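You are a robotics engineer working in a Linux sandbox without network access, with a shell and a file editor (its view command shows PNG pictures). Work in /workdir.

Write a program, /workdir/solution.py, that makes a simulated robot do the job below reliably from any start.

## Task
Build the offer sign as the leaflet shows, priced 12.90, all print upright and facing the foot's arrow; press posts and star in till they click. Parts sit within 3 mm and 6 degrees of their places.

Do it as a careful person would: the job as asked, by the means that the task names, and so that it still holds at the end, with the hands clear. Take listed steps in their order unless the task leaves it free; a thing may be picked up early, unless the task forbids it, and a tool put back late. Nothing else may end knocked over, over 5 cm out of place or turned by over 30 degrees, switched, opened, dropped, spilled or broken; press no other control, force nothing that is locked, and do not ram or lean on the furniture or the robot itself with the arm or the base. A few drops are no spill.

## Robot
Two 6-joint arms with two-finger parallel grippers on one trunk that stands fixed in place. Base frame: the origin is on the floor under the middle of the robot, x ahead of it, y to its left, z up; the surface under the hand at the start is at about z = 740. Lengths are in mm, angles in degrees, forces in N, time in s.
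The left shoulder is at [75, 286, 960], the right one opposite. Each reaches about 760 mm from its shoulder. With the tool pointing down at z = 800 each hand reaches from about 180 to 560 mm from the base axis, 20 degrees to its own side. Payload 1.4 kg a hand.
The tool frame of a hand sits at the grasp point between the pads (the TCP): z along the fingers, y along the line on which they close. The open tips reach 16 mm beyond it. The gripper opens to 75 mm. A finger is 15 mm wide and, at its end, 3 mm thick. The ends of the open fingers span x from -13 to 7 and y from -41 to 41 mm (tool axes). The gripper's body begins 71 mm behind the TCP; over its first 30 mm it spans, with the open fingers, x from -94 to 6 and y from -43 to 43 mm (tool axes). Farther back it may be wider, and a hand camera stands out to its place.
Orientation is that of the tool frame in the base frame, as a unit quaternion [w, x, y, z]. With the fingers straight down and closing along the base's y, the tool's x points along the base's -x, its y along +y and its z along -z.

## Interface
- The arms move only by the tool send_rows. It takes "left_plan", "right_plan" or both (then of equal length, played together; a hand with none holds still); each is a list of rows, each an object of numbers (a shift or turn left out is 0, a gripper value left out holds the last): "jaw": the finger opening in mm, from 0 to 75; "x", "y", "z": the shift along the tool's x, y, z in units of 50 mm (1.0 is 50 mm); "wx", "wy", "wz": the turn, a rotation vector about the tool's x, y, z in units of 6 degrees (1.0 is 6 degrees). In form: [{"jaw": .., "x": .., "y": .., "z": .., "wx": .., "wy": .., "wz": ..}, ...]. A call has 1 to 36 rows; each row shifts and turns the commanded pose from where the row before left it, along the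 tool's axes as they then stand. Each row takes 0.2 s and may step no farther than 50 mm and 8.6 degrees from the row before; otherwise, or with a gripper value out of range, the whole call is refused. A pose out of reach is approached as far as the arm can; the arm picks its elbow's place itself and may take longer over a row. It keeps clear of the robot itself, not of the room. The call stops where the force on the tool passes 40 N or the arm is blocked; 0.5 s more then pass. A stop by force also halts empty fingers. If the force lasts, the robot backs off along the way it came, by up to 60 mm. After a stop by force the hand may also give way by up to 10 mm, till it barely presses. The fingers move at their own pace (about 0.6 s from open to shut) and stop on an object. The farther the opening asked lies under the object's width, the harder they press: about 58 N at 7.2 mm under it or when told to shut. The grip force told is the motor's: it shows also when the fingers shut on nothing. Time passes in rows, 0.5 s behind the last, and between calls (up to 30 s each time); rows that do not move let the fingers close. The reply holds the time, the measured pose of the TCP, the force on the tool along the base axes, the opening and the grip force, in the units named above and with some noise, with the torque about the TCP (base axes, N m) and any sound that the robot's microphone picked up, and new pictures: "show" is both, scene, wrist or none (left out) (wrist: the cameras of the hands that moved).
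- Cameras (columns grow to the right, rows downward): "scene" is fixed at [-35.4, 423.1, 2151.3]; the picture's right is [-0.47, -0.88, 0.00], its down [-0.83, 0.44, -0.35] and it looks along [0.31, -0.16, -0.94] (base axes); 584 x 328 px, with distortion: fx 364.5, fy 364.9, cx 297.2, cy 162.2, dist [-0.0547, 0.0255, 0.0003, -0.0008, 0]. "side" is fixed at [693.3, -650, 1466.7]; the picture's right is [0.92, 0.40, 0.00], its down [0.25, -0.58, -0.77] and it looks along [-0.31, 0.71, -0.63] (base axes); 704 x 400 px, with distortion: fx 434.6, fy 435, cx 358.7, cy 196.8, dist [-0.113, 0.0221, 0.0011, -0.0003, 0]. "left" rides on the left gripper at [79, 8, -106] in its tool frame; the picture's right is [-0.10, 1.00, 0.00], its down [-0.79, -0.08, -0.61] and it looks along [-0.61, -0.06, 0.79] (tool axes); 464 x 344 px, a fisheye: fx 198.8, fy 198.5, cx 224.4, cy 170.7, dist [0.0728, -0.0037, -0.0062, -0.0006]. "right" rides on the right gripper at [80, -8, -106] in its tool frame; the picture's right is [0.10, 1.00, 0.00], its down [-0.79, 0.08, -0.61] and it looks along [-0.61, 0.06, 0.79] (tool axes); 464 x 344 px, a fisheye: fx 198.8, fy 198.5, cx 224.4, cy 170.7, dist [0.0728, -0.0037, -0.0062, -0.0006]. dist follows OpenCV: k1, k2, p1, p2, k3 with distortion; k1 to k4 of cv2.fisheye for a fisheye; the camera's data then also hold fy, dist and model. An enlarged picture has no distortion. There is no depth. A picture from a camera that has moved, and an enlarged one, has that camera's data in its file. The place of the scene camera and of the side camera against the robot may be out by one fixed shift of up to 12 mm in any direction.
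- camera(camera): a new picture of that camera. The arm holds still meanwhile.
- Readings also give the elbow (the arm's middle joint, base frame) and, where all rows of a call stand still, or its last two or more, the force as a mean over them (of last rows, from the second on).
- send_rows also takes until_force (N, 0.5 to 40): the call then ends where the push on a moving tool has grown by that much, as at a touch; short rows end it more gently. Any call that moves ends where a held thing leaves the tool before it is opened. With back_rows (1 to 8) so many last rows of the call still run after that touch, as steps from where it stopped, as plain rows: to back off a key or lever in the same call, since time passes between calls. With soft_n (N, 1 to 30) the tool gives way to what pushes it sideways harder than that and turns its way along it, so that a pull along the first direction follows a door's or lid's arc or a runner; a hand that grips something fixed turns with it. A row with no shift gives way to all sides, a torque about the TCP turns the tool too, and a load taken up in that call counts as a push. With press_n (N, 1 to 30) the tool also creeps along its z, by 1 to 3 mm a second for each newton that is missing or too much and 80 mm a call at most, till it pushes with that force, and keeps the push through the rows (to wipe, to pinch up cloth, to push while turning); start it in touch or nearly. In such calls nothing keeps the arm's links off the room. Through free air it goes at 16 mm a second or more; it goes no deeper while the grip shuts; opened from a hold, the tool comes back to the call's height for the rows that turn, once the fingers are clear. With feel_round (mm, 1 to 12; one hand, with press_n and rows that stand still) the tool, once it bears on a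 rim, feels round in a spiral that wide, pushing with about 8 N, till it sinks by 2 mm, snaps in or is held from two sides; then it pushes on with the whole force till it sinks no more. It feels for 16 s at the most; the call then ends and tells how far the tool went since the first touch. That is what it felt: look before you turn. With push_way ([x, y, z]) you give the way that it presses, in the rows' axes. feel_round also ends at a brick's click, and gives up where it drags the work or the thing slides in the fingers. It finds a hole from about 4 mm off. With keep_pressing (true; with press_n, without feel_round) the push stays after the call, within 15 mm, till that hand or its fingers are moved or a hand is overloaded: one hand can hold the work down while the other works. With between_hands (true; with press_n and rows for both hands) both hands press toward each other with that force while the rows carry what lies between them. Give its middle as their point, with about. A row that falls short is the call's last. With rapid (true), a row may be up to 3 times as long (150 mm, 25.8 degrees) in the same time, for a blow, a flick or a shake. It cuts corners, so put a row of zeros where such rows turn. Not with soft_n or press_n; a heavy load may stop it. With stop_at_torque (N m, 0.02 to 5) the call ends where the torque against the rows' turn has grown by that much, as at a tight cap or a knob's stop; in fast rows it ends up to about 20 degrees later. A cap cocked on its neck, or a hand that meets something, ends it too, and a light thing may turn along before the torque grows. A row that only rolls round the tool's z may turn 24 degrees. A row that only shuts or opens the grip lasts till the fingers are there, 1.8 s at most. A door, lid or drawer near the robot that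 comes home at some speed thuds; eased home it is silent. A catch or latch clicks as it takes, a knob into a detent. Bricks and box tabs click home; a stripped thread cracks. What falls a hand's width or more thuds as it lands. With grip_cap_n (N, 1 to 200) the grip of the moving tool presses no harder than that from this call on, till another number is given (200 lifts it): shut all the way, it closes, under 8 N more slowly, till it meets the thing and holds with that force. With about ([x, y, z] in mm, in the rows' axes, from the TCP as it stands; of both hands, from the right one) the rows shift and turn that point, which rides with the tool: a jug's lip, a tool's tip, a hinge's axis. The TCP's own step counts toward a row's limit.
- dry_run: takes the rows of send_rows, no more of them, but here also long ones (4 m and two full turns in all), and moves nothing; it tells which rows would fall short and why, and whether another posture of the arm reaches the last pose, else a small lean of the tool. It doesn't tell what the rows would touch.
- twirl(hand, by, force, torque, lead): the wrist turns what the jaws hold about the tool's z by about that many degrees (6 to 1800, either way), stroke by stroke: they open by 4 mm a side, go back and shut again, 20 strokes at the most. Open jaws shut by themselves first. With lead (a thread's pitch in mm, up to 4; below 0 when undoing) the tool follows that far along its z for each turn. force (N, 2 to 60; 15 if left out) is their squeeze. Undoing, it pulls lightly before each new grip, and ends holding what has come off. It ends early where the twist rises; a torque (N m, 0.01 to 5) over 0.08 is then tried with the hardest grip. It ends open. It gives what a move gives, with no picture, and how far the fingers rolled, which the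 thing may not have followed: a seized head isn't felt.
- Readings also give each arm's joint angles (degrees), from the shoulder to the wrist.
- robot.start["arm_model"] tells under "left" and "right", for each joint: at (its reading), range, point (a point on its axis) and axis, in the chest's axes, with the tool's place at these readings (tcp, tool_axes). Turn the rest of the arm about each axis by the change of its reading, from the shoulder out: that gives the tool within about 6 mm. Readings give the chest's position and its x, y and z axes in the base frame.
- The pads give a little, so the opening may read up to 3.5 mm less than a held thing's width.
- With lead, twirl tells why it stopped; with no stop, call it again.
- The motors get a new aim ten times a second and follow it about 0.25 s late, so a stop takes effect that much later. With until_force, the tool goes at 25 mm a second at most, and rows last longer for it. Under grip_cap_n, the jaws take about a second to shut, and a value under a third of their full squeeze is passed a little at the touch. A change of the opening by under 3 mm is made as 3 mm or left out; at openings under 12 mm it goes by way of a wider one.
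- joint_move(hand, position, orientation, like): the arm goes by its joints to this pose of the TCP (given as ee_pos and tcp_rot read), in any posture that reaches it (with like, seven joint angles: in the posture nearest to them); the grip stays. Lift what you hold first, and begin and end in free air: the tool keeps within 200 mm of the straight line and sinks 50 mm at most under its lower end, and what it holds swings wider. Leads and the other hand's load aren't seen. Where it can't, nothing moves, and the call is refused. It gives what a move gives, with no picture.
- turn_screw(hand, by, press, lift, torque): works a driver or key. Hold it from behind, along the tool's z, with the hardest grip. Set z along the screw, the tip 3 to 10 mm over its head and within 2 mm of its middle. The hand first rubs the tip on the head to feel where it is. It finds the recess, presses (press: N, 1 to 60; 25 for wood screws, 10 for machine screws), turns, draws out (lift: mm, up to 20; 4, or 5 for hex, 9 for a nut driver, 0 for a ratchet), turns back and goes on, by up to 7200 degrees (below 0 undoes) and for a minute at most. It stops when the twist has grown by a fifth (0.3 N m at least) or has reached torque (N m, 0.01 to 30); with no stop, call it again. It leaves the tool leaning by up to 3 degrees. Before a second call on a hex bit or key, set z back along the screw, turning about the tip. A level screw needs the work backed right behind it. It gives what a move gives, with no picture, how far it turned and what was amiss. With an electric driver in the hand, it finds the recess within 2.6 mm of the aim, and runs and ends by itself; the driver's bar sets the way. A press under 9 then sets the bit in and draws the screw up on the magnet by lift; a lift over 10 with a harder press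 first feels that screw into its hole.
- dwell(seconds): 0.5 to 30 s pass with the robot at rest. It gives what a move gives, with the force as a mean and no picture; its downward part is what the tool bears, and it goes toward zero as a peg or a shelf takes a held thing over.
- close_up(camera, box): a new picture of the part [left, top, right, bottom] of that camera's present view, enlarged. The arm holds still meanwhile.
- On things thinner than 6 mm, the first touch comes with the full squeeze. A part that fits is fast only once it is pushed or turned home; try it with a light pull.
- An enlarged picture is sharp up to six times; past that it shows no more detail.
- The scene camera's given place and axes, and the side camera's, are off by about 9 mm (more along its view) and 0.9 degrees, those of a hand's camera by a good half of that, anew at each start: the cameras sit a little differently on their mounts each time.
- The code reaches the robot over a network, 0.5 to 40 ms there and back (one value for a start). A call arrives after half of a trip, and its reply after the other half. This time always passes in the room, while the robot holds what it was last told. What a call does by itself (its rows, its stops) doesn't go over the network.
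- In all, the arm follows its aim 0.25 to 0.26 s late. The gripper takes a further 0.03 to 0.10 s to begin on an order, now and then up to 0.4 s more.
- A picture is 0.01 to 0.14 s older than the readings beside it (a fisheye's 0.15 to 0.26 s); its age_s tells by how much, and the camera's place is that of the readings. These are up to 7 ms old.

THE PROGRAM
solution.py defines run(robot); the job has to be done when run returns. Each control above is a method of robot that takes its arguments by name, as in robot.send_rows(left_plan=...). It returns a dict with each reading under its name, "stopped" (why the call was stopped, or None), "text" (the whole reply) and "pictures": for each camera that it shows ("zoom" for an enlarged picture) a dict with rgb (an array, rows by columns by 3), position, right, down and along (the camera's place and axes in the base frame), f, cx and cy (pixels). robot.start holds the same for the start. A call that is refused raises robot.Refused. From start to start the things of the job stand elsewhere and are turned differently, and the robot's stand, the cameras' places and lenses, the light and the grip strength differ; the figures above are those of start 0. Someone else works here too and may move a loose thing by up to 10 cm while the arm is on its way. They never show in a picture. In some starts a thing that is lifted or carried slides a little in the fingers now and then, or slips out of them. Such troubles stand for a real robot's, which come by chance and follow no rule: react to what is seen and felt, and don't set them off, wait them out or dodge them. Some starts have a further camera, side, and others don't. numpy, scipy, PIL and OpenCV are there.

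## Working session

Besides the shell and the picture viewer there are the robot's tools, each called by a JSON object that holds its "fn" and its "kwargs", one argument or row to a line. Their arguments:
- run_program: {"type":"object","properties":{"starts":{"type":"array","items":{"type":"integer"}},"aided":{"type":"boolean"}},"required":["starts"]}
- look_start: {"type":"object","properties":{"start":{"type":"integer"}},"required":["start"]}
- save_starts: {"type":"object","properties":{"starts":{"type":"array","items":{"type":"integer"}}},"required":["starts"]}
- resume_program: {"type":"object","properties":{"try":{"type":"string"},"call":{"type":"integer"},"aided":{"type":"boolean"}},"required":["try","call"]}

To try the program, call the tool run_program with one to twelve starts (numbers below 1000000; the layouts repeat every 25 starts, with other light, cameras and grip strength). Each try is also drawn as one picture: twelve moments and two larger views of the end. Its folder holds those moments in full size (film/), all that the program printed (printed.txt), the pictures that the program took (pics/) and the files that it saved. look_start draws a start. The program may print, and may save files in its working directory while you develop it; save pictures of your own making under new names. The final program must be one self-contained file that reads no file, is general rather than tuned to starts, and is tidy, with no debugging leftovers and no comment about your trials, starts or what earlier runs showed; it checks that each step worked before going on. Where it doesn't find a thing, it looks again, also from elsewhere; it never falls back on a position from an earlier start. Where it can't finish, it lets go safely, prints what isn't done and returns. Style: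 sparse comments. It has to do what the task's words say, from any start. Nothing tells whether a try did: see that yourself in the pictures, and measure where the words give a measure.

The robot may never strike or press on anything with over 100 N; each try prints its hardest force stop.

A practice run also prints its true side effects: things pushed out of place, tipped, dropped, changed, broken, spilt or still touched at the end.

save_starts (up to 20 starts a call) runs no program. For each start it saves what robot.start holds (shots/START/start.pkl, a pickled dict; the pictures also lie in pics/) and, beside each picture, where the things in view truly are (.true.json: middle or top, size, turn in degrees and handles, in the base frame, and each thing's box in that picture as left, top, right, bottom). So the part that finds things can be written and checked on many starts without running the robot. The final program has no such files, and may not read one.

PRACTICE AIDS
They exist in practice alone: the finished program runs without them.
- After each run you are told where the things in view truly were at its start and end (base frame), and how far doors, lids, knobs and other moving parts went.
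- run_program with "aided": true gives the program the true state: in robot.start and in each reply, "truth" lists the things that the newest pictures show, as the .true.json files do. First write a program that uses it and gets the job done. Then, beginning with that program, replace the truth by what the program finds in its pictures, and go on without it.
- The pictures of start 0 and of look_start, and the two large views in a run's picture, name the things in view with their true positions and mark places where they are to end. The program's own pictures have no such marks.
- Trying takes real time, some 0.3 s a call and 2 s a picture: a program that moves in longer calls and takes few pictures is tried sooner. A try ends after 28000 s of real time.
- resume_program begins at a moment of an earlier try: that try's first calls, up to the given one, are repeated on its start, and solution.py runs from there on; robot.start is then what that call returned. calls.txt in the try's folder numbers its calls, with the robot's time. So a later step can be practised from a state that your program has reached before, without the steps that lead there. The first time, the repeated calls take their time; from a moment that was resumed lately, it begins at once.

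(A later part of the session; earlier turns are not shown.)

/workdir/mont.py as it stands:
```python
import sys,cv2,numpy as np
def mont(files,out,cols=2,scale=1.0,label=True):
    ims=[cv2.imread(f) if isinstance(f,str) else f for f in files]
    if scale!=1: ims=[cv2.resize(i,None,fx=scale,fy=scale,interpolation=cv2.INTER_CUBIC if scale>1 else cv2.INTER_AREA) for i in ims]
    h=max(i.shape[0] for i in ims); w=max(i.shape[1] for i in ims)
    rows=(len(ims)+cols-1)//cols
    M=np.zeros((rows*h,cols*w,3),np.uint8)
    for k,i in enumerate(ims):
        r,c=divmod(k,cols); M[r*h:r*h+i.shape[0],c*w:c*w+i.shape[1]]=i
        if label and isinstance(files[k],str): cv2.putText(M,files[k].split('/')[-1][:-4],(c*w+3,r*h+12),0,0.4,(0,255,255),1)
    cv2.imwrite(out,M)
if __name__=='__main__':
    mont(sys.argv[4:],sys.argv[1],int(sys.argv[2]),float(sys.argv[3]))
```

```bash
cd /workdir && sed -n 1,260p src/i_build.py
```

```text
# ---------------------------------------------------------------- the job

TRIES = 7
IN_HAND, SLIP = np.array([1.5, 0.25, 1.5, 0.3, 1.0, 0.3]), np.array([2.5, 0.1, 2.5, 0.1, 2, 0.1])


class Builder(Stock):
    def look(self, eyes, points, *subjects, guesses=(), doubt=None, least=0.25, tag=''):
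        """Fits what these cameras see round the points, provided that each group of subjects is there.

        guesses: other places to try for the first subject; doubt: makes it less sure unless it has the least support at once."""
        jobs, thing = [(self.picture(eye, points), self.things) for eye in eyes], subjects[0][0]
        before = thing.local
        for tries, least in ((500, least), (2500, 0.25)):
            trials = []
            for k, thing.local in enumerate((before, *guesses)):
                fit = self.fit(jobs, tries)
                lost = [group[0] for group in subjects if fit.support(*group) < least or fit.weakest(*group) < 0.12]
                if not lost:
                    trials.append((fit.evidence(thing) - 0.3 * fit.state @ fit.state - 4 * (k > 0), fit, fit.state))
                if not guesses: trace(fit, tag)
                fit.undo()
            if trials:
                _, fit, state = max(trials, key=lambda trial: trial[0])
                fit.move(state)
                if guesses: trace(fit, tag); log('    guesses', np.array([t[0] for t in trials]))
                return fit.accept()
            thing.local = before
            if guesses: trace(fit, tag + '_lost')
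            for arm in eyes:
                self.belief.loosen(arm.hand, 2 * PLAY)
            if doubt:
                doubt()
        raise Trouble(f'the {lost[0].name} is not where it was')

    def shake(self, step, sigmas, keep=1.0):
        """Allows for a part's play between the pads."""
        grip = step.way.grip
        self.belief.loosen(step.part, in_axes(grip, sigmas), keep, apply(inv(step.part.local), PAD))

    def precarious(self, step):
        """Whether a part that is held has slid to the fingertips, or has swung round."""
        hold = inv(step.part.local)
        return not pinches(step.part.shape, hold @ shift(z=-3)) or norm(delta(step.way.grip, hold)[3:]) > 15

    def check_grip(self, step, eyes, points, *subjects, tag=''):
        """Looks how a part sits in the hand, as it may have slid."""
        part, arm = step.part, step.way.arm
        if arm.opening < 2:
            raise Trouble(f'the {part.name} has slipped out')
        down = -arm.hand.pose[2, :3] * [1, 0, 1]
        slides = [slid * down for slid in range(8, 70, 8)] + [slid * EX for slid in (-24, -12, 12, 24) if slid * down[0] > -6]
        guesses = [M for M in (shift(*d) @ part.local for d in slides) if pinches(part.shape, inv(M) @ shift(z=6))]

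        def doubt():
            guesses.extend([turn(y=swing, about=PAD) @ M for M in [part.local] + guesses[:8] for swing in (-30, -15, 15, 30)])
            self.shake(step, 2 * SLIP)

        self.shake(step, SLIP)
        self.look(eyes, np.r_[points, outline(part), outline(part) - 20 * EZ], [part], *subjects,
                  guesses=guesses, doubt=doubt, least=0.4, tag=tag)
        log('in hand', delta(inv(step.way.grip), part.local))

    def grasp(self, arm, thing, grip, width, sideways=False):
        """Shuts the hand on a thing, at a pose given in the thing's axes."""
        def goal(back=0):
            return backed(thing.pose @ grip, back, sideways)

        def doubt():
            self.belief.loosen(thing, 3 * (SEATED if thing.parent or thing in self.fallen else LOOSE))

        slack = thing is self.star and thing.parent in self.blocks  # it may lean far to either side
        leans = [self.homes[thing][1] @ turn(x=lean, about=6 * EZ) for lean in (-9, 0, 9) if slack]
        if self.other(arm).held is not thing:
            self.park(self.other(arm))
        self.travel(arm, arm.nearest(clear_of(thing, goal(), 40, sideways)), jaw=width + SPARE + 20 * slack)
        self.belief.loosen(thing, WOBBLE * {NAME: 1, HEADER: 1, TILE: 1, STAR: 3}.get(thing.shape, 0))
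        self.look([arm], around(apply(goal(), PAD), 110), self.family([f for f in thing.chain() if f in self.things][-1]), tag='near')
        self.glide(arm, goal(24), rest=3)
        self.look([arm], around(apply(goal(), PAD), 50), [thing], guesses=leans, doubt=doubt, least=0.4, tag='close')
        self.settle(arm, goal(24), 2.5, PAD, 3)
        self.glide(arm, goal(), 6, free=False)
        if self.settle(arm, goal(), 1.2, PAD, 3) > 4:
            self.settle(arm, goal(), 3, PAD, 4)
        log('grasp miss', delta(goal(), arm.hand.pose))
        self.touched = thing
        arm.hold(3, jaw=0)
        log('shut', arm.opening, delta(goal(), arm.hand.pose))
        if not -2.7 < arm.opening - width < 3.5:
            raise Trouble(f'the {thing.name} is not between the fingers')

    def release(self, arm, thing, extra, sideways):
        """Opens the fingers and draws them off the thing that they are on."""
        arm.weight = 0.0
        arm.relax()
        G = arm.hand.pose
        if arm.held.parent is arm.hand:
            arm.held.attach(None)
        arm.held = None
        arm.hold(3, jaw=min(arm.opening + extra, 75))
        self.settle(arm, G, 3, PAD, 2)
        goal = clear_of(thing, G, 30, sideways)
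        self.glide(arm, goal, 8, free=False, rest=2)
        self.settle(arm, goal, 6, PAD, 3)

    def leave(self, arm, handle=None):
        """Lets go of a thing that lies on the table."""
        thing, pivot = arm.held, apply(inv(arm.held.local), PAD)
        try:
            self.release(arm, handle.thing if handle else thing, SPARE, bool(handle and handle.sideways))
        finally:
            if thing.parent is None:
                thing.local = laid(thing.shape, thing.pose)
                self.belief.loosen(thing, in_axes(inv(thing.pose), (5, 5, 0, 0, 0, 3)), 0, pivot)
        self.glide(arm, shift(z=40) @ arm.hand.pose, rest=3)
        self.look([arm], outline(*self.family(thing)), self.family(thing), tag='left')
        log(thing.name, 'at', planar(thing.pose), truths().get('sign foot', [{}])[0].get('centre'))

    def drag(self, arm, handle, path, friction):
        """Slides the foot or a block along a path."""
        thing = handle.thing.chain()[-1]
        self.grasp(arm, handle.thing, handle.grip, handle.width, handle.sideways)
        thing.attach(arm.hand)
        arm.held = thing
        for attempt in range(3):
            path = path if attempt == 0 else slide(planar(thing.pose), planar(path[-1]))
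            q = arm.posture(path @ inv(thing.local))
            strains = np.array([sliding_strain(arm, *a, friction) for a in zip(q, path, path[1:])])
            arm.bear(0.7 * strains[0], 4, 0)
            arm.play(q[1:], (1 + GIVE) * strains, 2)
            arm.relax()
            log('drag', planar(thing.pose), planar(path[-1]), 'tilt %.1f z %.1f' % (tilt_of(thing.pose), thing.pose[2, 3]), arm.force)
            if effort(planar(thing.pose), planar(path[-1])) < 8:
                break
        self.leave(arm, handle)

    def slide_block(self, step, goal):
        """Slides a block by a part that stands in it."""
        part, block, options = step.part, step.part.parent, []
        path, things = slide(planar(block.pose), planar(goal)), self.without(*self.family(block))
        for arm in self.arms:
            for merit, take, grip in zip(*step.takes(self, arm, self.without(part)), step.kind.grips):
                q = arm.posture(path @ part.local @ take)
                merit += ease(room(q).min()) + leeway(self.clearance(arm, q, 30, things=things, alone=True).min())
                handle = Handle(part, take, part.local @ take, width_in(grip, step.kind.size), step.sideways, 1)
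                options.append((merit - 0.1 * slant(grip) - 0.1 * apply(grip, PAD)[2], arm, handle))
        merit, arm, handle = max(options, key=lambda option: option[0])
        log('== slide', block.name, 'by', part.name, planar(goal) - planar(block.pose), arm.side, merit)
        if np.isfinite(merit):
            self.drag(arm, handle, path, BLOCK_FRICTION)

    def place_block(self, step):
        """Draws a block nearer if this part in it is out of reach, and puts it back before its last part leaves."""
        def reach():
            return max(step.takes(self, arm, self.without(step.part))[0].max() for arm in self.arms)

        block = step.part.parent
        here, others = block.local, [other for other in self.undone() if other.part.parent is block and other is not step]
        for _ in range(2 if block in self.drawn and not others else 0):
            away = effort(planar(block.local), planar(self.drawn[block]))
            if away > 28:
                self.slide_block(step, blend(self.drawn[block], block.local, 8 / away))
        if others and reach() < -3:
            distances, options = ground(self.without(block), self.table, 0), []
            for distance in range(0, 100, 10):
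                block.local = here @ shift(y=-distance)
                if distance and ground_gaps(block.pose, block.shape, distances) < 10:
                    break
                options.append((min(reach(), 5) + 5 * (distance == 0), block.local))
            block.local, goal = here, max(options, key=lambda option: option[0])[1]
            if not np.allclose(goal, here):
                self.drawn.setdefault(block, here)
                self.slide_block(others[-1], goal)

    def place_foot(self):
        """Slides the foot to where the steps that are left can be done."""
        foot = self.foot
        loose = [thing for thing in self.things if thing is self.rail and thing.parent is None and thing.pose[2, 2] > 0.99]
        things = self.without(*self.family(foot), *loose)
        for _ in range(7):
            holds = handles(self, foot, [post for post in self.posts if post in self.fast])
            outlook = Outlook(self, loose)
            path = outlook.better_path(holds, things)
            log('foot goal', None if path is None else planar(path[-1]))
            if loose:
                self.clear_way(foot.pose[None] if path is None else path)
            if path is None:
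                break
            arm, handle, count = best_stroke(self, path, holds, things + loose)
            if arm is None:
                raise Trouble('the foot is out of reach')
            log('stroke', arm.side, count, len(path), handle.thing.name, 'w%.2f' % handle.worth)
            self.drag(arm, handle, path[:count], FOOT_FRICTION)
        outlook = Outlook(self, [])
        outlook.total(outlook.exact, foot.pose[None], np.zeros(1))

    def clear_way(self, path):
        """Lays the rail aside if it is in the way of the foot or of the work round it."""
        rail, step = self.rail, self.steps[-2]
        swept, last = ([Frame('foot', M, FOOT) for M in poses] for poses in (path[::-2], path[-1:]))
        distances = np.minimum(ground(swept, self.table, 99), ground(last, self.table, 99) - 20)
        sign = [Frame(f.name, path[-1] @ shift(z=-TABLE) @ f.pose, f.shape) for f in step.built]
        if ground_gaps(rail.pose, RAIL, distances) > 12 and all(step.takes(self, arm, sign)[0].max() >= min(
                step.takes(self, arm, [])[0].max() - 2, 8) for arm in self.arms):
            return
        places = flats(np.array(list(itertools.product(range(220, 700, 20), range(-500, 560, 20), range(0, 360, 20)))))
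        gap = ground_gaps(places, RAIL, np.minimum(distances - 5, ground(self.without(rail), self.table, 0)))
        places, gap = places[gap > 15], gap[gap > 15]
        options = []
        for arm in [arm for arm in self.arms if not arm.held]:
            taking, takes = step.takes(self, arm, self.without(rail))
            for k in np.argsort(-taking)[:3]:
                grip = step.kind.grips[k]
                q = arm.posture(np.stack([places @ grip, shift(z=40) @ places @ grip], axis=1))
                merit = taking[k] + ease(room(q).min(1)) + np.minimum(gap, 60) / 8 - 0.2 * slant(grip)
                merit -= np.abs(q[:, 0] - arm.posture(rail.pose @ takes[k])).sum(1) / 100
                for i in np.argsort(-merit)[:20]:
                    space = self.clearance(arm, q[i], 40, things=self.without(rail) + sign, alone=True).min()
                    options.append(Way(merit[i] + leeway(space / 2), arm, k, takes[k], grip, places[i], None, 0))
        way = max(options, key=lambda way: way.merit, default=None)
        if way is None or not np.isfinite(way.merit):
            raise Trouble('there is no room to lay the rail aside')
        log('rail to', planar(way.seat), way.arm.side, way.merit)
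        self.pick(step, way)
        self.travel(way.arm, way.arm.posture(shift(z=25) @ way.seat @ inv(rail.local)))
        self.check_grip(step, [way.arm], outline(rail), tag='aside')
        self.glide(way.arm, shift(z=-3) @ way.seat @ inv(rail.local), 6, free=False)
        self.leave(way.arm)

    def lose(self, part):
        part.attach(None)
        self.things = self.without(part)
        self.fallen.add(part)

    def pick(self, step, way):
        """Takes a part from where it is, be it from the other hand."""
        part, (_, arm, _, take, grip, *_) = step.part, way
        giver = self.other(arm)
        try:
            self.grasp(arm, part, take, width_in(grip, step.kind.size), step.sideways or way.seat is None)
        except Trouble:
            step.misses += 1
            if step.misses > 1 and giver.held is not part:
                self.lose(part)
            raise
        rise = 45 if room(arm.posture(shift(z=45) @ arm.hand.pose)) > 0 else step.rise
        top, off = part.pose[2, 3] + rise, delta(take, inv(part.pose) @ arm.hand.pose) * [1, 0, 1, 0, 1, 0]
        step.way, part.parent, part.local, arm.held = way, arm.hand, inv(grip @ nudge(off)), part
        self.shake(step, IN_HAND, keep=0)
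        if giver.held is part:
            arm.weight = step.kind.weight
            self.release(giver, part, SPARE, True)
            return self.check_grip(step, self.arms, outline(part), tag='passed')
        if step.entered:
            return
        arm.weight, upright = step.kind.weight, arm.hand.pose
        arm.bear(0, 2, 0)
        for _ in range(3):
            self.glide(arm, shift(z=rise) @ upright, 6, free=False, rest=3)
            log('lifted', arm.opening)
```

```bash
cd /workdir && p=runs/067_start338/pics; python3 mont.py v/m.png 3 0.75 $p/116_zoom.png $p/118_zoom.png $p/144_zoom.png $p/154_zoom.png $p/160_zoom.png $p/162_zoom.png $p/177_zoom.png $p/193_zoom.png $p/297_zoom.png; python3 -c "
from PIL import Image; print(Image.open('v/m.png').size)"
```

```text
(1314, 1044)
```

View /workdir/v/m.png

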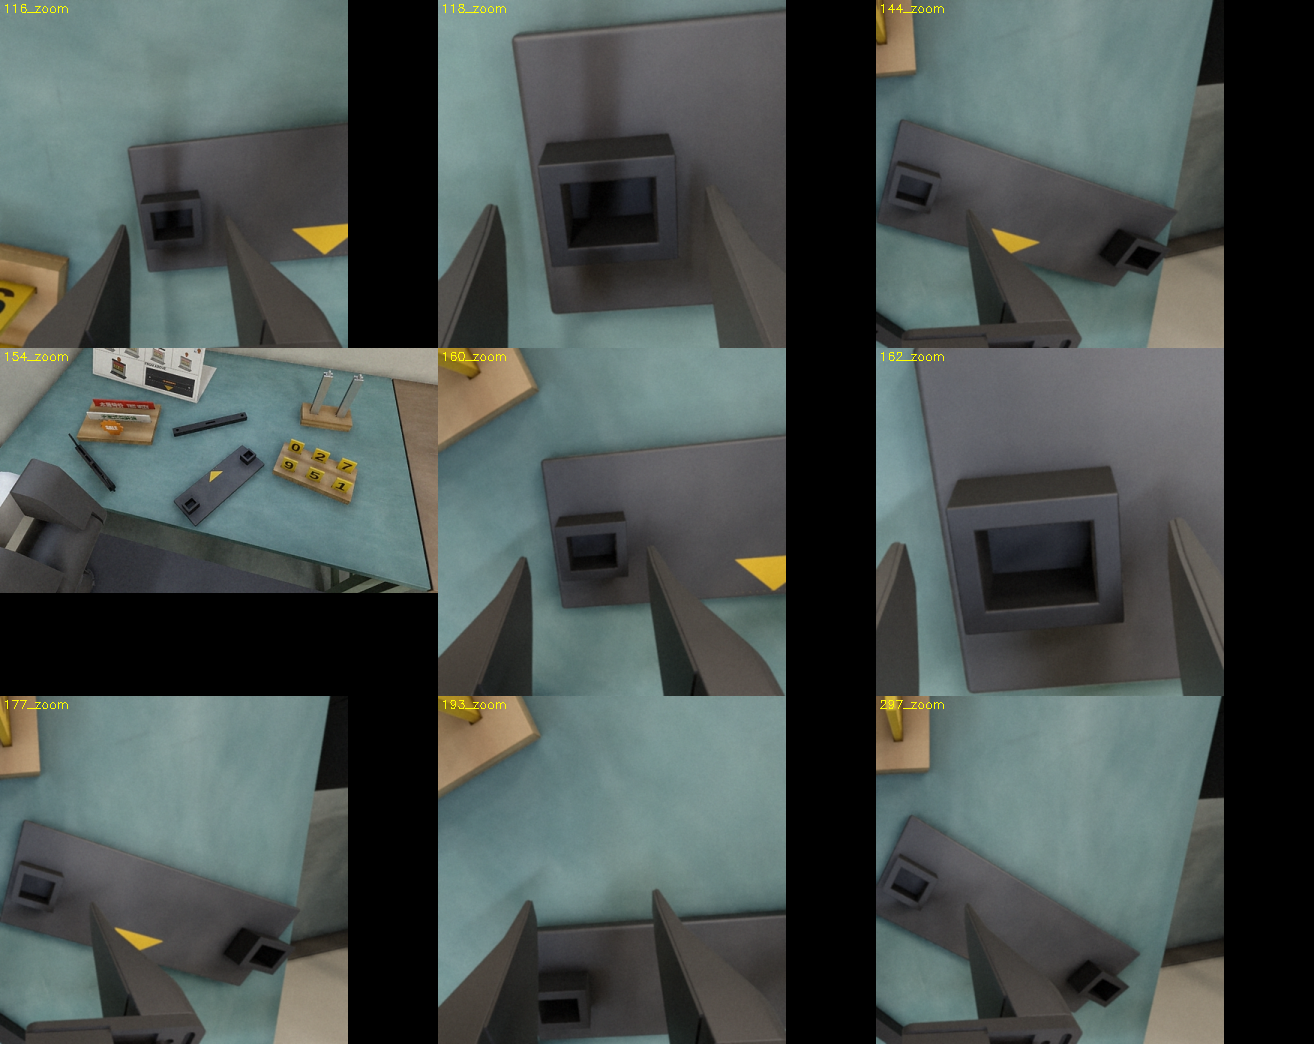

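```bash
cd /workdir && python3 mk.py src/dbg.py ex/e8.py && cat ex/e8.py && cat src/dbg.py | head -120
```

```text
FEET={0:(600,-85),1:(463,50),2:(467,113),3:(529,158),4:(549,43),5:(340,16),6:(546,-121),7:(535,142),8:(487,-2),9:(540,65),10:(545,202),11:(421,118),12:(723,-119)}
DROPS={}
RDROPS,RSTEPS=[],11
_insert,_do,_list,_build=Job.insert,Job.do,Job.list_steps,Job.build
def insert(self,step):
    k=self.steps.index(step)
    if k in DBG.get('drops',[]):
        DBG['drops'].remove(k); arm,(x,height)=step.way.arm,step.lane[0]
        arm.resync(); path=self.route(arm,np.clip(arm.posture(self.over(step,height,x=x)),LOW-2,HIGH+2),margin=10)
        Q=np.vstack([arm.q,path]); Q=np.concatenate([np.linspace(a,b,2+int(np.abs(b-a).max())) for a,b in zip(Q,Q[1:])])
        rng=np.random.default_rng(int(DBG['t'])); n=int(len(Q)*rng.uniform(0.2,0.9))
        arm.follow(Q[1:n+2],rest=2); say('DROP',step.part.name,arm.hand.pose[:3,3])
        arm.hold(3,jaw=arm.opening+8); arm.hold(4); arm.hold(3,jaw=0)
        raise Trouble('dropped on purpose')
    return _insert(self,step)
def do(self,step):
    k=self.steps.index(step)
    if DBG.get('last')!=k: DBG['last']=k; checkpoint(self,'step%d'%k,dict(figs=self.figures))
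    return _do(self,step)
def list_steps(self,figures):
    self.figures=figures; _list(self,figures)
    s=min(FEET,key=lambda s:norm(self.foot.pose[:2,3]-FEET[s])); DBG['drops']=list(DROPS.get(s,[])) if 'CKS' not in globals() else []
def build(self):
    try: _build(self)
    except Trouble: raise
    except Exception: say(traceback.format_exc()[-500:]); raise
Job.insert,Job.do,Job.list_steps,Job.build=insert,do,list_steps,build
_run=run
def run(robot):
    if 'CKS' not in globals(): return _run(robot)
    j,e=resumed(robot); DBG['drops']=list(RDROPS); DBG['t']=e['t']; j.figures=e['figs']
    try:
        for _ in range(RSTEPS):
            if j.undone(): j.persist(j.do,j.undone()[0])
        say('DONE')
    except (Trouble,robot.Refused) as e: say('GAVE UP',e)
    except Exception: say(traceback.format_exc()[-400:])
    j.withdraw()
# ---- development only
import pickle, time, io, base64, zlib, traceback
np.set_printoptions(precision=1,suppress=True,linewidth=200)
def overlay(view,targets,scene,scale=1.5,gap=5):
    e=Edges(view,targets,scene,[],gap)
    im=cv2.resize(view.rgb[:,:,::-1],None,fx=scale,fy=scale,interpolation=cv2.INTER_CUBIC)
    for u in e.uv: cv2.circle(im,tuple(np.rint(((u+.5)*scale-.5)*8).astype(int).tolist()),6,(255,0,255),-1,cv2.LINE_AA,3)
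    return im
DBG=dict(n=0,calls=0,t=0,reply=None,truth=None,log=open('log.txt','w'))
def log(*a):
    print(f"[{DBG['calls']} {DBG['t']:.0f}s]",*a,file=DBG['log'],flush=True)
def tilt_of(M): return np.arccos(np.clip(M[2,2],-1,1))/DEG
def say(*a): log(*a); print(f"[{DBG['calls']} {DBG['t']:.0f}s]",*a)
def trace(F,tag=''):
    n=DBG['n']+1
    for v,t in F.jobs:
        DBG['n']+=1; cv2.imwrite(f"o_{DBG['n']:03d}_{tag}_{v.camera.name}.jpg",overlay(v,t,F.scene),[1,88])
    seen=[t for t in dict.fromkeys(F.targets) if F.targets.count(t)>=10]
    log(f'  fit#{n}',tag,'d%.1f'%norm(F.state),' '.join('%s %.0f/%.0f'%(t.name[:4]+t.name[4:].partition(' ')[2][:1],100*F.support(t),100*F.weakest(t)) for t in seen))
_call=Cell.call
def call(self,name,**a):
    r=_call(self,name,**a); DBG['calls']+=1; DBG['t']=r.get('time_s',DBG['t']); DBG['reply']=r
    if r.get('truth'): DBG['truth']=r['truth']
    extra=[l[:250] for l in r['text'].splitlines() if l.strip() and 'allow a turn' not in l and not l.startswith(('time_s','left_','right_','chest','picture','zoom','head pan','stops so far','stopped in'))] if name!='close_up' else []
    if r['stopped'] or extra: log('   !',name,r['stopped'],extra)
    return r
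Cell.call=call
def truths():
    T={}
    for t in DBG['truth'] or []: T.setdefault(t['name'],[]).append(t)
    return T
def _globals():
    return {k:v for k,v in globals().items() if isinstance(v,(type,Shape,Kind,Frame,Print)) and (not isinstance(v,type) or v.__module__==Frame.__module__)}
def checkpoint(job,tag,extra=None):
    ids={id(v):k for k,v in _globals().items()}; ids[id(job.robot)]='robot'; ids[id(FINGERS[0])]='F0'; ids[id(FINGERS[1])]='F1'; ids.update({id(s):'L%d'%k for k,s in enumerate(LIMBS)})
    class P(pickle.Pickler):
        def persistent_id(s,o):
            if isinstance(o,np.ndarray) and o.dtype==np.uint8 and o.ndim==3: return 'rgb %d %d'%o.shape[:2]
            return ids.get(id(o))
    b=io.BytesIO(); steps=job.steps; job.steps=[]
    P(b).dump((job,dict(extra or {},t=DBG['t'],st=[{k:getattr(s,k) for k in ('part','way','entered','pressed','misses','done','allowed')} for s in steps]),DBG['calls']))
    job.steps=steps
    open(f"ck_{DBG['calls']:04d}_{tag}.b64",'w').write(base64.b64encode(zlib.compress(b.getvalue())).decode())
def restore(robot,text):
    G=_globals(); G.update(robot=robot,F0=FINGERS[0],F1=FINGERS[1],L0=LIMBS[0],L1=LIMBS[1],L2=LIMBS[2])
    class U(pickle.Unpickler):
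        def persistent_load(s,k): return np.zeros([int(v) for v in k.split()[1:]]+[3],np.uint8) if k.startswith('rgb ') else G[k]
    job,extra,DBG['calls']=U(io.BytesIO(zlib.decompress(base64.b64decode(text)))).load()
    return job,extra

def snap(j,tag):
    eyes,points=DBG['eyes']; e=eyes[-1]
    v=j.picture(e,points); DBG['n']+=1; cv2.imwrite(f"o_{DBG['n']:03d}_{tag}_{e.side}.jpg",overlay(v,j.things,j.things+j.hands()),[1,88])

def rectify(j,eyes,part):
    v=j.picture(eyes[-1],outline(part)); P=np.concatenate(part.shape.corners); lo,hi=P.min(0)-6,P.max(0)+6; k=7 if hi[0]<60 else 5
    sg=np.sign(apply(inv(part.pose),v.camera.pose[:3,3])[1])
    x,z=np.meshgrid(np.arange(lo[0],hi[0],1/k),np.arange(hi[2],lo[2],-1/k)); y=sg*(2.5 if hi[0]<60 else 9)
    im=sample(v.rgb,v.project(apply(part.pose,np.dstack([x,0*x+y,z])))[0])[:,:,::-1].copy()
    for e in part.shape.edges:
        if abs(e[:,1]-y).max()<.1: cv2.line(im,*[(int((p[0]-lo[0])*k),int((hi[2]-p[2])*k)) for p in e],(255,0,255),1)
    cv2.imwrite('rect_%s.png'%part.name.split()[-1],im)

_glide=Cell.glide
def glide(self,arm,G,*a,**k):
    _glide(self,arm,G,*a,**k); d=apply(arm.hand.pose,PAD)-apply(G,PAD)
    if norm(d)>7: log('   glide miss',arm.side,d,'want',arm.posture(G),'q',arm.q,'lead',arm.lead(),'bias',arm.bias)
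Cell.glide=glide
_seated=Job.seated
def seated(self,step,eyes):
    r=_seated(self,step,eyes)
    if DBG.get('rect') and step.part.name in DBG['rect']: rectify(self,eyes,step.part)
    return r
Job.seated=seated

def keep(j,hull,tag):
    DBG['k']=DBG.get('k',0)+1; ims=[]
    for v,m in hull.sights[-(3 if tag=='near' else 11):]:
        im=cv2.resize(v.rgb,(232,232))[:,:,::-1].astype(float); im[...,2]+=120*np.maximum(cv2.resize(m[...,0],(232,232)),0); im[...,0]+=90*(cv2.resize(m[...,0],(232,232))==0); ims.append(im.clip(0,255).astype(np.uint8))
    ims+=[0*ims[0]]*(-len(ims)%6); cv2.imwrite(f"h_{DBG['k']:02d}_{tag}.jpg",np.vstack([np.hstack(ims[k:k+6]) for k in range(0,len(ims),6)]))
    checkpoint(j,'hull%02d'%DBG['k'],dict(figs=j.figures,shape=hull.shape,views=[(cv2.imencode('.jpg',v.rgb,[1,95])[1].tobytes(),v.f,v.centre,v.camera.pose) for v,m in hull.sights],truth=DBG['truth']))
```

{"fn": "run_program", "kwargs": {
  "starts": [338],
  "aided": true
}}

```text
start 338: the program ran to its end; ended at 612 s after 265 calls; force stops 0; side effects: none; picture: runs/068_start338/film.png
truly, at the start (base frame, mm): sign foot middle [397.0, 151.0, 757.0], turned 97.0 degrees; name slat middle [518.0, 458.0, 769.0], turned -81.0 degrees; header slat middle [573.0, 467.0, 769.0], turned -81.0 degrees; price cassette middle [349.0, 459.0, 778.0], turned -121.0 degrees; figure nine tile middle [465.0, -74.0, 780.0], turned -103.0 degrees; figure one tile middle [435.0, -210.0, 780.0], turned -103.0 degrees; figure zero tile middle [528.0, -87.0, 780.0], turned -103.0 degrees; figure two tile middle [512.0, -156.0, 780.0], turned -103.0 degrees; top rail middle [537.0, 154.0, 749.0], turned -72.0 degrees; sign post middle [688.0, -214.0, 846.0], turned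 -87.0 degrees; sign post middle [684.0, -134.0, 846.0], turned -87.0 degrees; sale star middle [464.0, 449.0, 788.0], turned -81.0 degrees; figure five tile middle [450.0, -142.0, 780.0], turned -103.0 degrees; tile block middle [481.0, -149.0, 751.0], turned -103.0 degrees; figure seven tile middle [497.0, -224.0, 780.0], turned -103.0 degrees; slat block middle [518.0, 458.0, 750.0], turned -81.0 degrees
truly, at the end (base frame, mm): sign foot middle [397.0, 115.0, 757.0], turned 145.0 degrees; name slat middle [518.0, 458.0, 769.0], turned -81.0 degrees; header slat middle [573.0, 467.0, 769.0], turned -81.0 degrees; price cassette middle [349.0, 459.0, 778.0], turned -121.0 degrees; figure nine tile middle [466.0, -75.0, 780.0], turned -102.0 degrees; figure one tile middle [435.0, -210.0, 780.0], turned -103.0 degrees; figure zero tile middle [528.0, -88.0, 780.0], turned -102.0 degrees; figure two tile middle [512.0, -156.0, 780.0], turned -102.0 degrees; top rail middle [577.0, 179.0, 749.0], turned -60.0 degrees; sign post middle [688.0, -214.0, 846.0], turned -87.0 degrees; sign post middle [684.0, -134.0, 846.0], turned -87.0 degrees; sale star middle [464.0, 449.0, 788.0], turned -81.0 degrees
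Had to stop: the foot is not where it was
Not done: post, post, name slat, price cassette, tile, tile, tile, tile, header slat, top rail, star
```

```bash
cd /workdir && cut -c1-230 runs/068_start338/log.txt | head -150; ls runs/068_start338 | tr '\n' ' '
```

```text
[7 14s]   fit#1 search d1.3 leaf 92/92 foot 72/68 slatb 77/69 names 56/56 heads 66/66 tileb 83/83 tile 72/72 tile 75/75 tile 80/80 tile 61/61 tile 62/62 tile 61/61 postb 80/78 post 71/71 post 75/75 top  92/92 star 38/38 pricc 70/4
[8 14s]   fit#4 mount d1.8 fing 84/84 fing 83/83
[11 23s]   fit#5 tour d4.2 leaf 72/72 foot 64/64 slatb 82/82 names 48/48 heads 55/55 star 27/27 tileb 73/73 tile 28/28 tile 27/27 tile 46/46 tile 43/43 tile 39/39 postb 72/72 post 50/50 post 49/49 top  71/71 pricc 62/53
[14 27s]   fit#6 tour d2.5 foot 56/55 tileb 48/48 tile 43/43 tile 36/36 tile 35/35 tile 37/37 tile 25/25 tile 35/35 postb 70/70 post 42/42 post 47/47 top  87/87
[17 34s]   fit#7 tour d2.9 leaf 76/76 foot 69/69 slatb 71/70 names 47/47 heads 57/57 star 24/24 top  83/83 pricc 58/52
[20 39s]   fit#8 tour d1.6 leaf 71/71 foot 65/62 tileb 74/74 tile 61/61 tile 42/42 tile 38/38 tile 38/38 tile 32/32 tile 42/42 postb 74/74 post 56/56 post 53/53 top  82/82
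[23 47s]   fit#9 mount d1.7 fing 73/73 fing 78/78
[26 54s]   fit#10 tour d1.2 leaf 65/65 foot 75/75 slatb 64/64 tileb 76/76 tile 41/41 tile 58/58 tile 58/58 tile 46/46 tile 59/59 tile 60/60 postb 80/80 post 56/56 post 45/45 top  81/81
[29 58s]   fit#11 tour d2.6 leaf 69/69 foot 78/78 slatb 55/55 names 49/49 heads 55/55 tileb 77/77 tile 53/53 tile 56/56 tile 42/42 tile 62/62 postb 88/88 post 51/51 top  82/82 pricc 60/60
[32 65s]   fit#12 tour d3.0 tileb 86/81 tile 61/61 tile 62/62 tile 67/67 tile 57/57 tile 56/56 tile 64/64 postb 86/86 post 62/60 post 55/55
[35 69s]   fit#13 tour d2.4 leaf 71/71 foot 79/78 slatb 75/75 names 49/49 heads 63/63 tileb 87/87 tile 58/58 tile 80/80 tile 57/57 tile 75/75 tile 58/58 postb 86/86 post 63/56 post 69/69 top  87/87 pricc 63/62
[37 78s] walls [930. 762.]
[40 86s]   fit#14 tiles d2.2 tileb 86/86 tile 61/61 tile 61/55 tile 68/58 tile 61/61 tile 66/66 tile 71/66
[40 86s] figures [('9', 0.88), ('5', 0.92), ('1', 0.96), ('0', 0.98), ('2', 0.99), ('7', 0.98)]
[43 91s]   fit#15 tiles d4.0 tileb 91/91 tile 77/75 tile 77/77 tile 45/45
[43 91s] figures [('9', 0.94)]
[49 111s]   fit#16 print d5.5 leaf 60/60 slatb 73/73 names 84/73 heads 79/59 star 51/51
[50 111s]   which way [12.6 11.  11.  11. ] [61.6  0.  16.9  0. ]
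[53 115s]   fit#17 print d4.4 foot 77/72 slatb 78/62 names 58/58 star 51/51 top  74/74 pricc 68/62
[54 115s]   which way [91.8 51.9] [99.9  0. ]
[57 120s]   fit#18 print d2.2 leaf 65/65 names 90/90 heads 88/58
[58 120s]   which way [45.  12.4 19.8 12.3] [92.7  0.  67.4  0. ]
[61 126s]   fit#19 print d2.2 top  85/85
[62 126s]   which way [ 67.7 -14.8  17.  -12.2] [98.4 13.9  0.   0. ]
[67 134s]   fit#20 stock d0.8 leaf 92/92 foot 72/70 slatb 77/68 names 53/53 heads 69/69 tileb 83/83 tile 70/70 tile 76/76 tile 82/82 tile 65/65 tile 64/64 tile 60/60 postb 81/77 post 71/71 post 74/74 top  91/91 star 42/42 pricc 75
[67 134s] foot goal [382.5  67.5 170. ]
[67 134s] rail to [580. 180. -60.] left 19.42018149838414
[70 173s]   fit#23 near d2.0 foot 45/45 top  69/69
[72 175s]   fit#24 close d3.2 top  75/75
[74 178s] grasp miss [ 0.2  0.5  1.3 -0.3 -0.1 -0.2]
[75 179s] shut 21.6 [ 0.3 -0.3  1.8 -0.   0.  -0.2]
[77 183s] lifted 21.6
[78 183s]   fit#25 held d1.2 foot 44/44 top  68/68
[78 183s]     guesses [16.2 11.2  8.1 -8.1 -3.6]
[78 183s] in hand [ 0.6 -0.  -0.4  0.   0.7 -0. ]
[81 186s]   fit#26 aside d0.8 foot 31/31 top  71/70
[81 186s]     guesses [20.1 12.8  2.3 -5.2 -3. ]
[81 186s] in hand [ 0.6 -0.   0.1  0.   0.5 -0. ]
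[88 196s]   fit#27 left d1.3 top  82/77
[88 196s] top rail at [580.  181.7 -59.9] [397.0, 151.0, 757.0]
[88 196s] stroke left 23 23 foot w1.09
[91 202s]   fit#28 near d2.1 foot 73/72 tileb 64/57 tile 53/53
[93 204s]   fit#29 close d2.3 foot 79/74
[97 208s] grasp miss [-0.1 -0.  -1.6  0.1  0.   0.1]
[98 209s] shut 36.0 [ 0.2  1.6 -2.  -0.2 -0.1  0.2]
[102 218s] drag [377.9  70.  167.8] [382.5  67.5 170. ] tilt 0.7 z 739.2 [ 1.6 -1.3 -1.4]
[108 226s]   fit#30 left d1.2 foot 3/3 tileb 70/51
[108 226s]   fit#31 left d1.2 foot 3/3 tileb 72/51
[108 226s] TROUBLE the foot is not where it was 
[118 240s]   fit#32 stock d2.4 leaf 91/91 foot 7/7 slatb 78/70 names 56/56 heads 69/69 tileb 82/81 tile 70/70 tile 73/73 tile 81/81 tile 64/64 tile 65/65 tile 59/59 postb 78/73 post 72/71 post 75/75 top  90/90 star 36/36 pricc 74/
[118 240s]   fit#35 search d1.4 leaf 91/91 slatb 77/70 names 56/56 heads 69/69 tileb 82/82 tile 70/70 tile 73/73 tile 81/81 tile 64/64 tile 65/65 tile 59/59 postb 78/73 post 72/71 post 75/75 top  90/90 foot 74/70 star 36/36 pricc 
[118 240s] stock [('foot', False, array([ 24.4,  45.6, -32.3]))]
[118 240s] foot goal [382.5  67.5 170. ]
[118 240s] stroke left 12 12 foot w1.09
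[122 280s]   fit#38 near d1.0 tileb 56/49 tile 45/45 foot 2/2
[122 280s]   fit#39 near d2.2 tileb 51/42 tile 44/44 foot 4/4
[122 280s] TROUBLE the foot is not where it was 
[132 293s]   fit#40 stock d0.6 leaf 91/91 slatb 77/70 names 56/56 heads 67/67 tileb 83/83 tile 69/69 tile 74/74 tile 81/81 tile 64/64 tile 66/66 tile 56/56 postb 79/74 post 72/72 post 74/74 top  91/91 foot 2/2 star 35/35 pricc 75/
[132 293s]   fit#43 search d0.6 leaf 91/91 slatb 77/70 names 56/56 heads 67/67 tileb 83/83 tile 69/69 tile 74/74 tile 81/81 tile 64/64 tile 66/66 tile 56/56 postb 79/74 post 72/72 post 74/74 top  91/91 foot 71/71 star 35/35 pricc 
[132 293s] stock [('foot', False, array([45.3, 88.5, -0.3]))]
[132 293s] foot goal [382.5  67.5 170. ]
[132 293s] stroke left 22 22 foot w1.09
[136 334s]   fit#46 near d3.2 top  78/78 foot 63/59
[138 336s]   fit#47 close d1.4 foot 76/72
[142 340s] grasp miss [ 0.8 -0.2  0.3  0.1  0.1 -0.1]
[143 341s] shut 36.0 [ 0.9 -0.5  0.4  0.3  0.1 -0.1]
[145 347s]    ! send_rows stopped in row 19 (left hand): the held thing left the tool; the commanded pose is now the measured one []
[145 347s] TROUBLE the left arm was stopped: stopped in row 19 (left hand): the held thing left the tool; the commanded pose is now the measured one 
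[156 360s]   fit#48 left d1.5 foot 2/2
[156 360s]   fit#49 left d0.9 foot 2/2
[156 360s] TROUBLE the foot is not where it was 
[166 374s]   fit#50 stock d0.8 leaf 92/92 slatb 78/70 names 55/55 heads 69/69 tileb 82/81 tile 60/57 tile 73/73 tile 80/80 tile 65/65 tile 67/67 tile 58/58 postb 80/76 post 71/71 post 74/74 top  90/90 foot 2/2 star 40/40 pricc 76/
[166 374s]   fit#53 search d0.6 leaf 92/92 slatb 78/70 names 55/55 heads 69/69 tileb 82/81 tile 60/57 tile 73/73 tile 80/80 tile 65/65 tile 67/67 tile 58/58 postb 80/76 post 71/71 post 74/74 top  90/90 foot 74/70 star 40/40 pricc 
[166 374s] stock [('foot', False, array([ 66.8, 134.1, -28.8]))]
[166 374s] foot goal [382.5  67.5 170. ]
[166 374s] stroke left 15 15 foot w1.09
[170 413s]   fit#56 near d1.4 foot 69/67
[172 415s]   fit#57 close d2.4 foot 87/82
[175 419s] grasp miss [ 0.1 -0.5 -1.6  0.1  0.2 -0.1]
[176 421s] shut 36.0 [ 0.2  0.7 -1.5  0.   0.3  0. ]
[180 428s] drag [383.3  59.8 172.4] [382.5  67.5 170. ] tilt 1.5 z 742.3 [ 2.   0.2 -0.9]
[184 433s] drag [385.5  78.4 167.9] [382.5  67.5 170. ] tilt 1.0 z 739.2 [-2.2  0.9 -1.3]
[188 438s] drag [378.4  60.3 171.4] [382.5  67.5 170. ] tilt 2.1 z 743.9 [-2.3  1.  -0.7]
[195 447s]   fit#58 left d1.1 tileb 56/42 tile 29/29 foot 4/4
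[195 447s]   fit#59 left d0.8 tileb 58/46 tile 30/30 foot 4/4
[195 447s] TROUBLE the foot is not where it was 
[205 460s]   fit#60 stock d1.6 leaf 92/92 slatb 77/69 names 54/54 heads 69/69 tileb 83/83 tile 58/56 tile 71/71 tile 80/80 tile 62/60 tile 67/67 tile 56/56 postb 79/76 post 72/72 post 74/74 top  90/90 foot 6/6 star 40/40 pricc 74/
[205 460s]   fit#63 search d0.5 leaf 92/92 slatb 77/69 names 54/54 heads 68/68 tileb 83/83 tile 58/57 tile 71/71 tile 80/80 tile 62/60 tile 67/67 tile 56/56 postb 79/76 post 72/72 post 74/74 top  90/90 foot 73/69 star 40/40 pricc 
[205 460s] stock [('foot', False, array([ 28.5,  70.6, -33.9]))]
[205 460s] foot goal [382.5  67.5 170. ]
[205 460s] stroke left 13 13 foot w1.09
[209 500s]   fit#66 near d2.0 tileb 55/55 foot 70/69
[211 502s]   fit#67 close d3.5 foot 86/83
[214 506s] grasp miss [-0.1 -0.4 -1.5  0.1  0.1  0.1]
[215 507s] shut 36.0 [-0.1  0.8 -1.3 -0.   0.4 -0. ]
[219 514s] drag [381.4  68.2 169.6] [382.5  67.5 170. ] tilt 1.0 z 740.9 [-6.9  2.5  0.2]
[223 520s]    glide miss left [-1.5  1.6 -6.9] want [ -21.4   53.4   71.3   52.9   13.5 -101.7] q [ -21.3   54.5   70.7   53.4   13.6 -101.6] lead [-0.1 -1.  -0.7  0.5 -0.3 -0.3] bias [ 0.1  0.8 -0.8  0.5 -0.   0.1]
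[225 522s]   fit#68 left d2.0 tileb 62/56 tile 23/23 foot 4/4
[225 522s]   fit#69 left d1.5 tileb 61/55 tile 23/23 foot 4/4
[225 522s] TROUBLE the foot is not where it was 
[235 536s]   fit#70 stock d0.8 leaf 91/91 slatb 77/70 names 56/56 heads 69/69 tileb 83/82 tile 59/56 tile 72/72 tile 81/81 tile 64/64 tile 64/64 tile 59/59 postb 78/74 post 71/71 post 75/75 top  90/90 foot 8/7 star 40/40 pricc 74/
[235 536s]   fit#73 search d0.5 leaf 91/91 slatb 77/70 names 56/56 heads 69/69 tileb 83/82 tile 59/56 tile 72/72 tile 81/81 tile 64/64 tile 64/64 tile 57/57 postb 78/74 post 72/72 post 75/75 top  90/90 foot 76/69 star 40/40 pricc 
[235 536s] stock [('foot', False, array([ 19.6,  51.4, -26.2]))]
[235 536s] foot goal [382.5  67.5 170. ]
[235 536s] stroke left 11 11 foot w1.09
[239 575s]   fit#76 near d1.3 tileb 51/51 foot 71/68
[241 577s]   fit#77 close d6.0 foot 88/84
[247 583s] grasp miss [ 0.2 -0.8 -2.   0.2 -0.   0.1]
[248 584s] shut 36.0 [-0.4  0.1 -2.2 -0.   0.1  0.2]
[252 591s] drag [381.5  70.8 169.8] [382.5  67.5 170. ] tilt 0.5 z 740.6 [-1.   0.3 -0.4]
[258 598s]   fit#78 left d1.6 tileb 61/57 foot 5/5
[258 598s]   fit#79 left d1.2 tileb 60/57 foot 5/5
[258 598s] TROUBLE the foot is not where it was 
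calls.txt film film.png log.txt o_001_search_scene.jpg o_002_search_scene.jpg o_003_search_scene.jpg o_004_mount_left.jpg o_005_tour_left.jpg o_006_tour_left.jpg o_007_tour_left.jpg o_008_tour_left.jpg o_009_mount_right.jpg o_010_tour_right.jpg o_011_tour_right.jpg o_012_tour_right.jpg o_013_tour_right.jpg o_014_tiles_right.jpg o_015_tiles_right.jpg o_016_print_left.jpg o_017_print_left.jpg o_018_print_left.jpg o_019_print_left.jpg o_020_stock_scene.jpg o_021_stock_scene.jpg o_022_stock_scene.jpg o_023_near_left.jpg o_024_close_left.jpg o_025_held_left.jpg o_026_aside_left.jpg o_027_left_left.jpg o_028_near_left.jpg o_029_close_left.jpg o_030_left_left.jpg o_031_left_left.jpg o_032_stock_scene.jpg o_033_stock_scene.jpg o_034_stock_scene.jpg o_035_search_scene.jpg o_036_search_scene.jpg o_037_search_scene.jpg o_038_near_left.jpg o_039_near_left.jpg o_040_stock_scene.jpg o_041_stock_scene.jpg o_042_stock_scene.jpg o_043_search_scene.jpg o_044_search_scene.jpg o_045_search_scene.jpg o_046_near_left.jpg o_047_close_left.jpg o_048_left_left.jpg o_049_left_left.jpg o_050_stock_scene.jpg o_051_stock_scene.jpg o_052_stock_scene.jpg o_053_search_scene.jpg o_054_search_scene.jpg o_055_search_scene.jpg o_056_near_left.jpg o_057_close_left.jpg o_058_left_left.jpg o_059_left_left.jpg o_060_stock_scene.jpg o_061_stock_scene.jpg o_062_stock_scene.jpg o_063_search_scene.jpg o_064_search_scene.jpg o_065_search_scene.jpg o_066_near_left.jpg o_067_close_left.jpg o_068_left_left.jpg o_069_left_left.jpg o_070_stock_scene.jpg o_071_stock_scene.jpg o_072_stock_scene.jpg o_073_search_scene.jpg o_074_search_scene.jpg o_075_search_scene.jpg o_076_near_left.jpg o_077_close_left.jpg o_078_left_left.jpg o_079_left_left.jpg pics printed.txt solution.py 
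```

```bash
cd /workdir && ls runs/068_start338/film runs/067_start338/film; p=runs/068_start338; python3 mont.py v/m.png 2 0.85 $p/o_028_near_left.jpg $p/o_030_left_left.jpg $p/o_033_stock_scene.jpg $p/o_036_search_scene.jpg;  python3 -c "
from PIL import Image; print(Image.open('v/m.png').size)"
```

```text
runs/067_start338/film:
00_0s.png
01_28s.png
02_48s.png
03_71s.png
04_104s.png
05_128s.png
06_186s.png
07_220s.png
08_300s.png
09_412s.png
10_490s.png
11_613s.png

runs/068_start338/film:
00_0s.png
01_28s.png
02_47s.png
03_70s.png
04_102s.png
05_126s.png
06_184s.png
07_216s.png
08_292s.png
09_405s.png
10_491s.png
11_612s.png
(1490, 1184)
```

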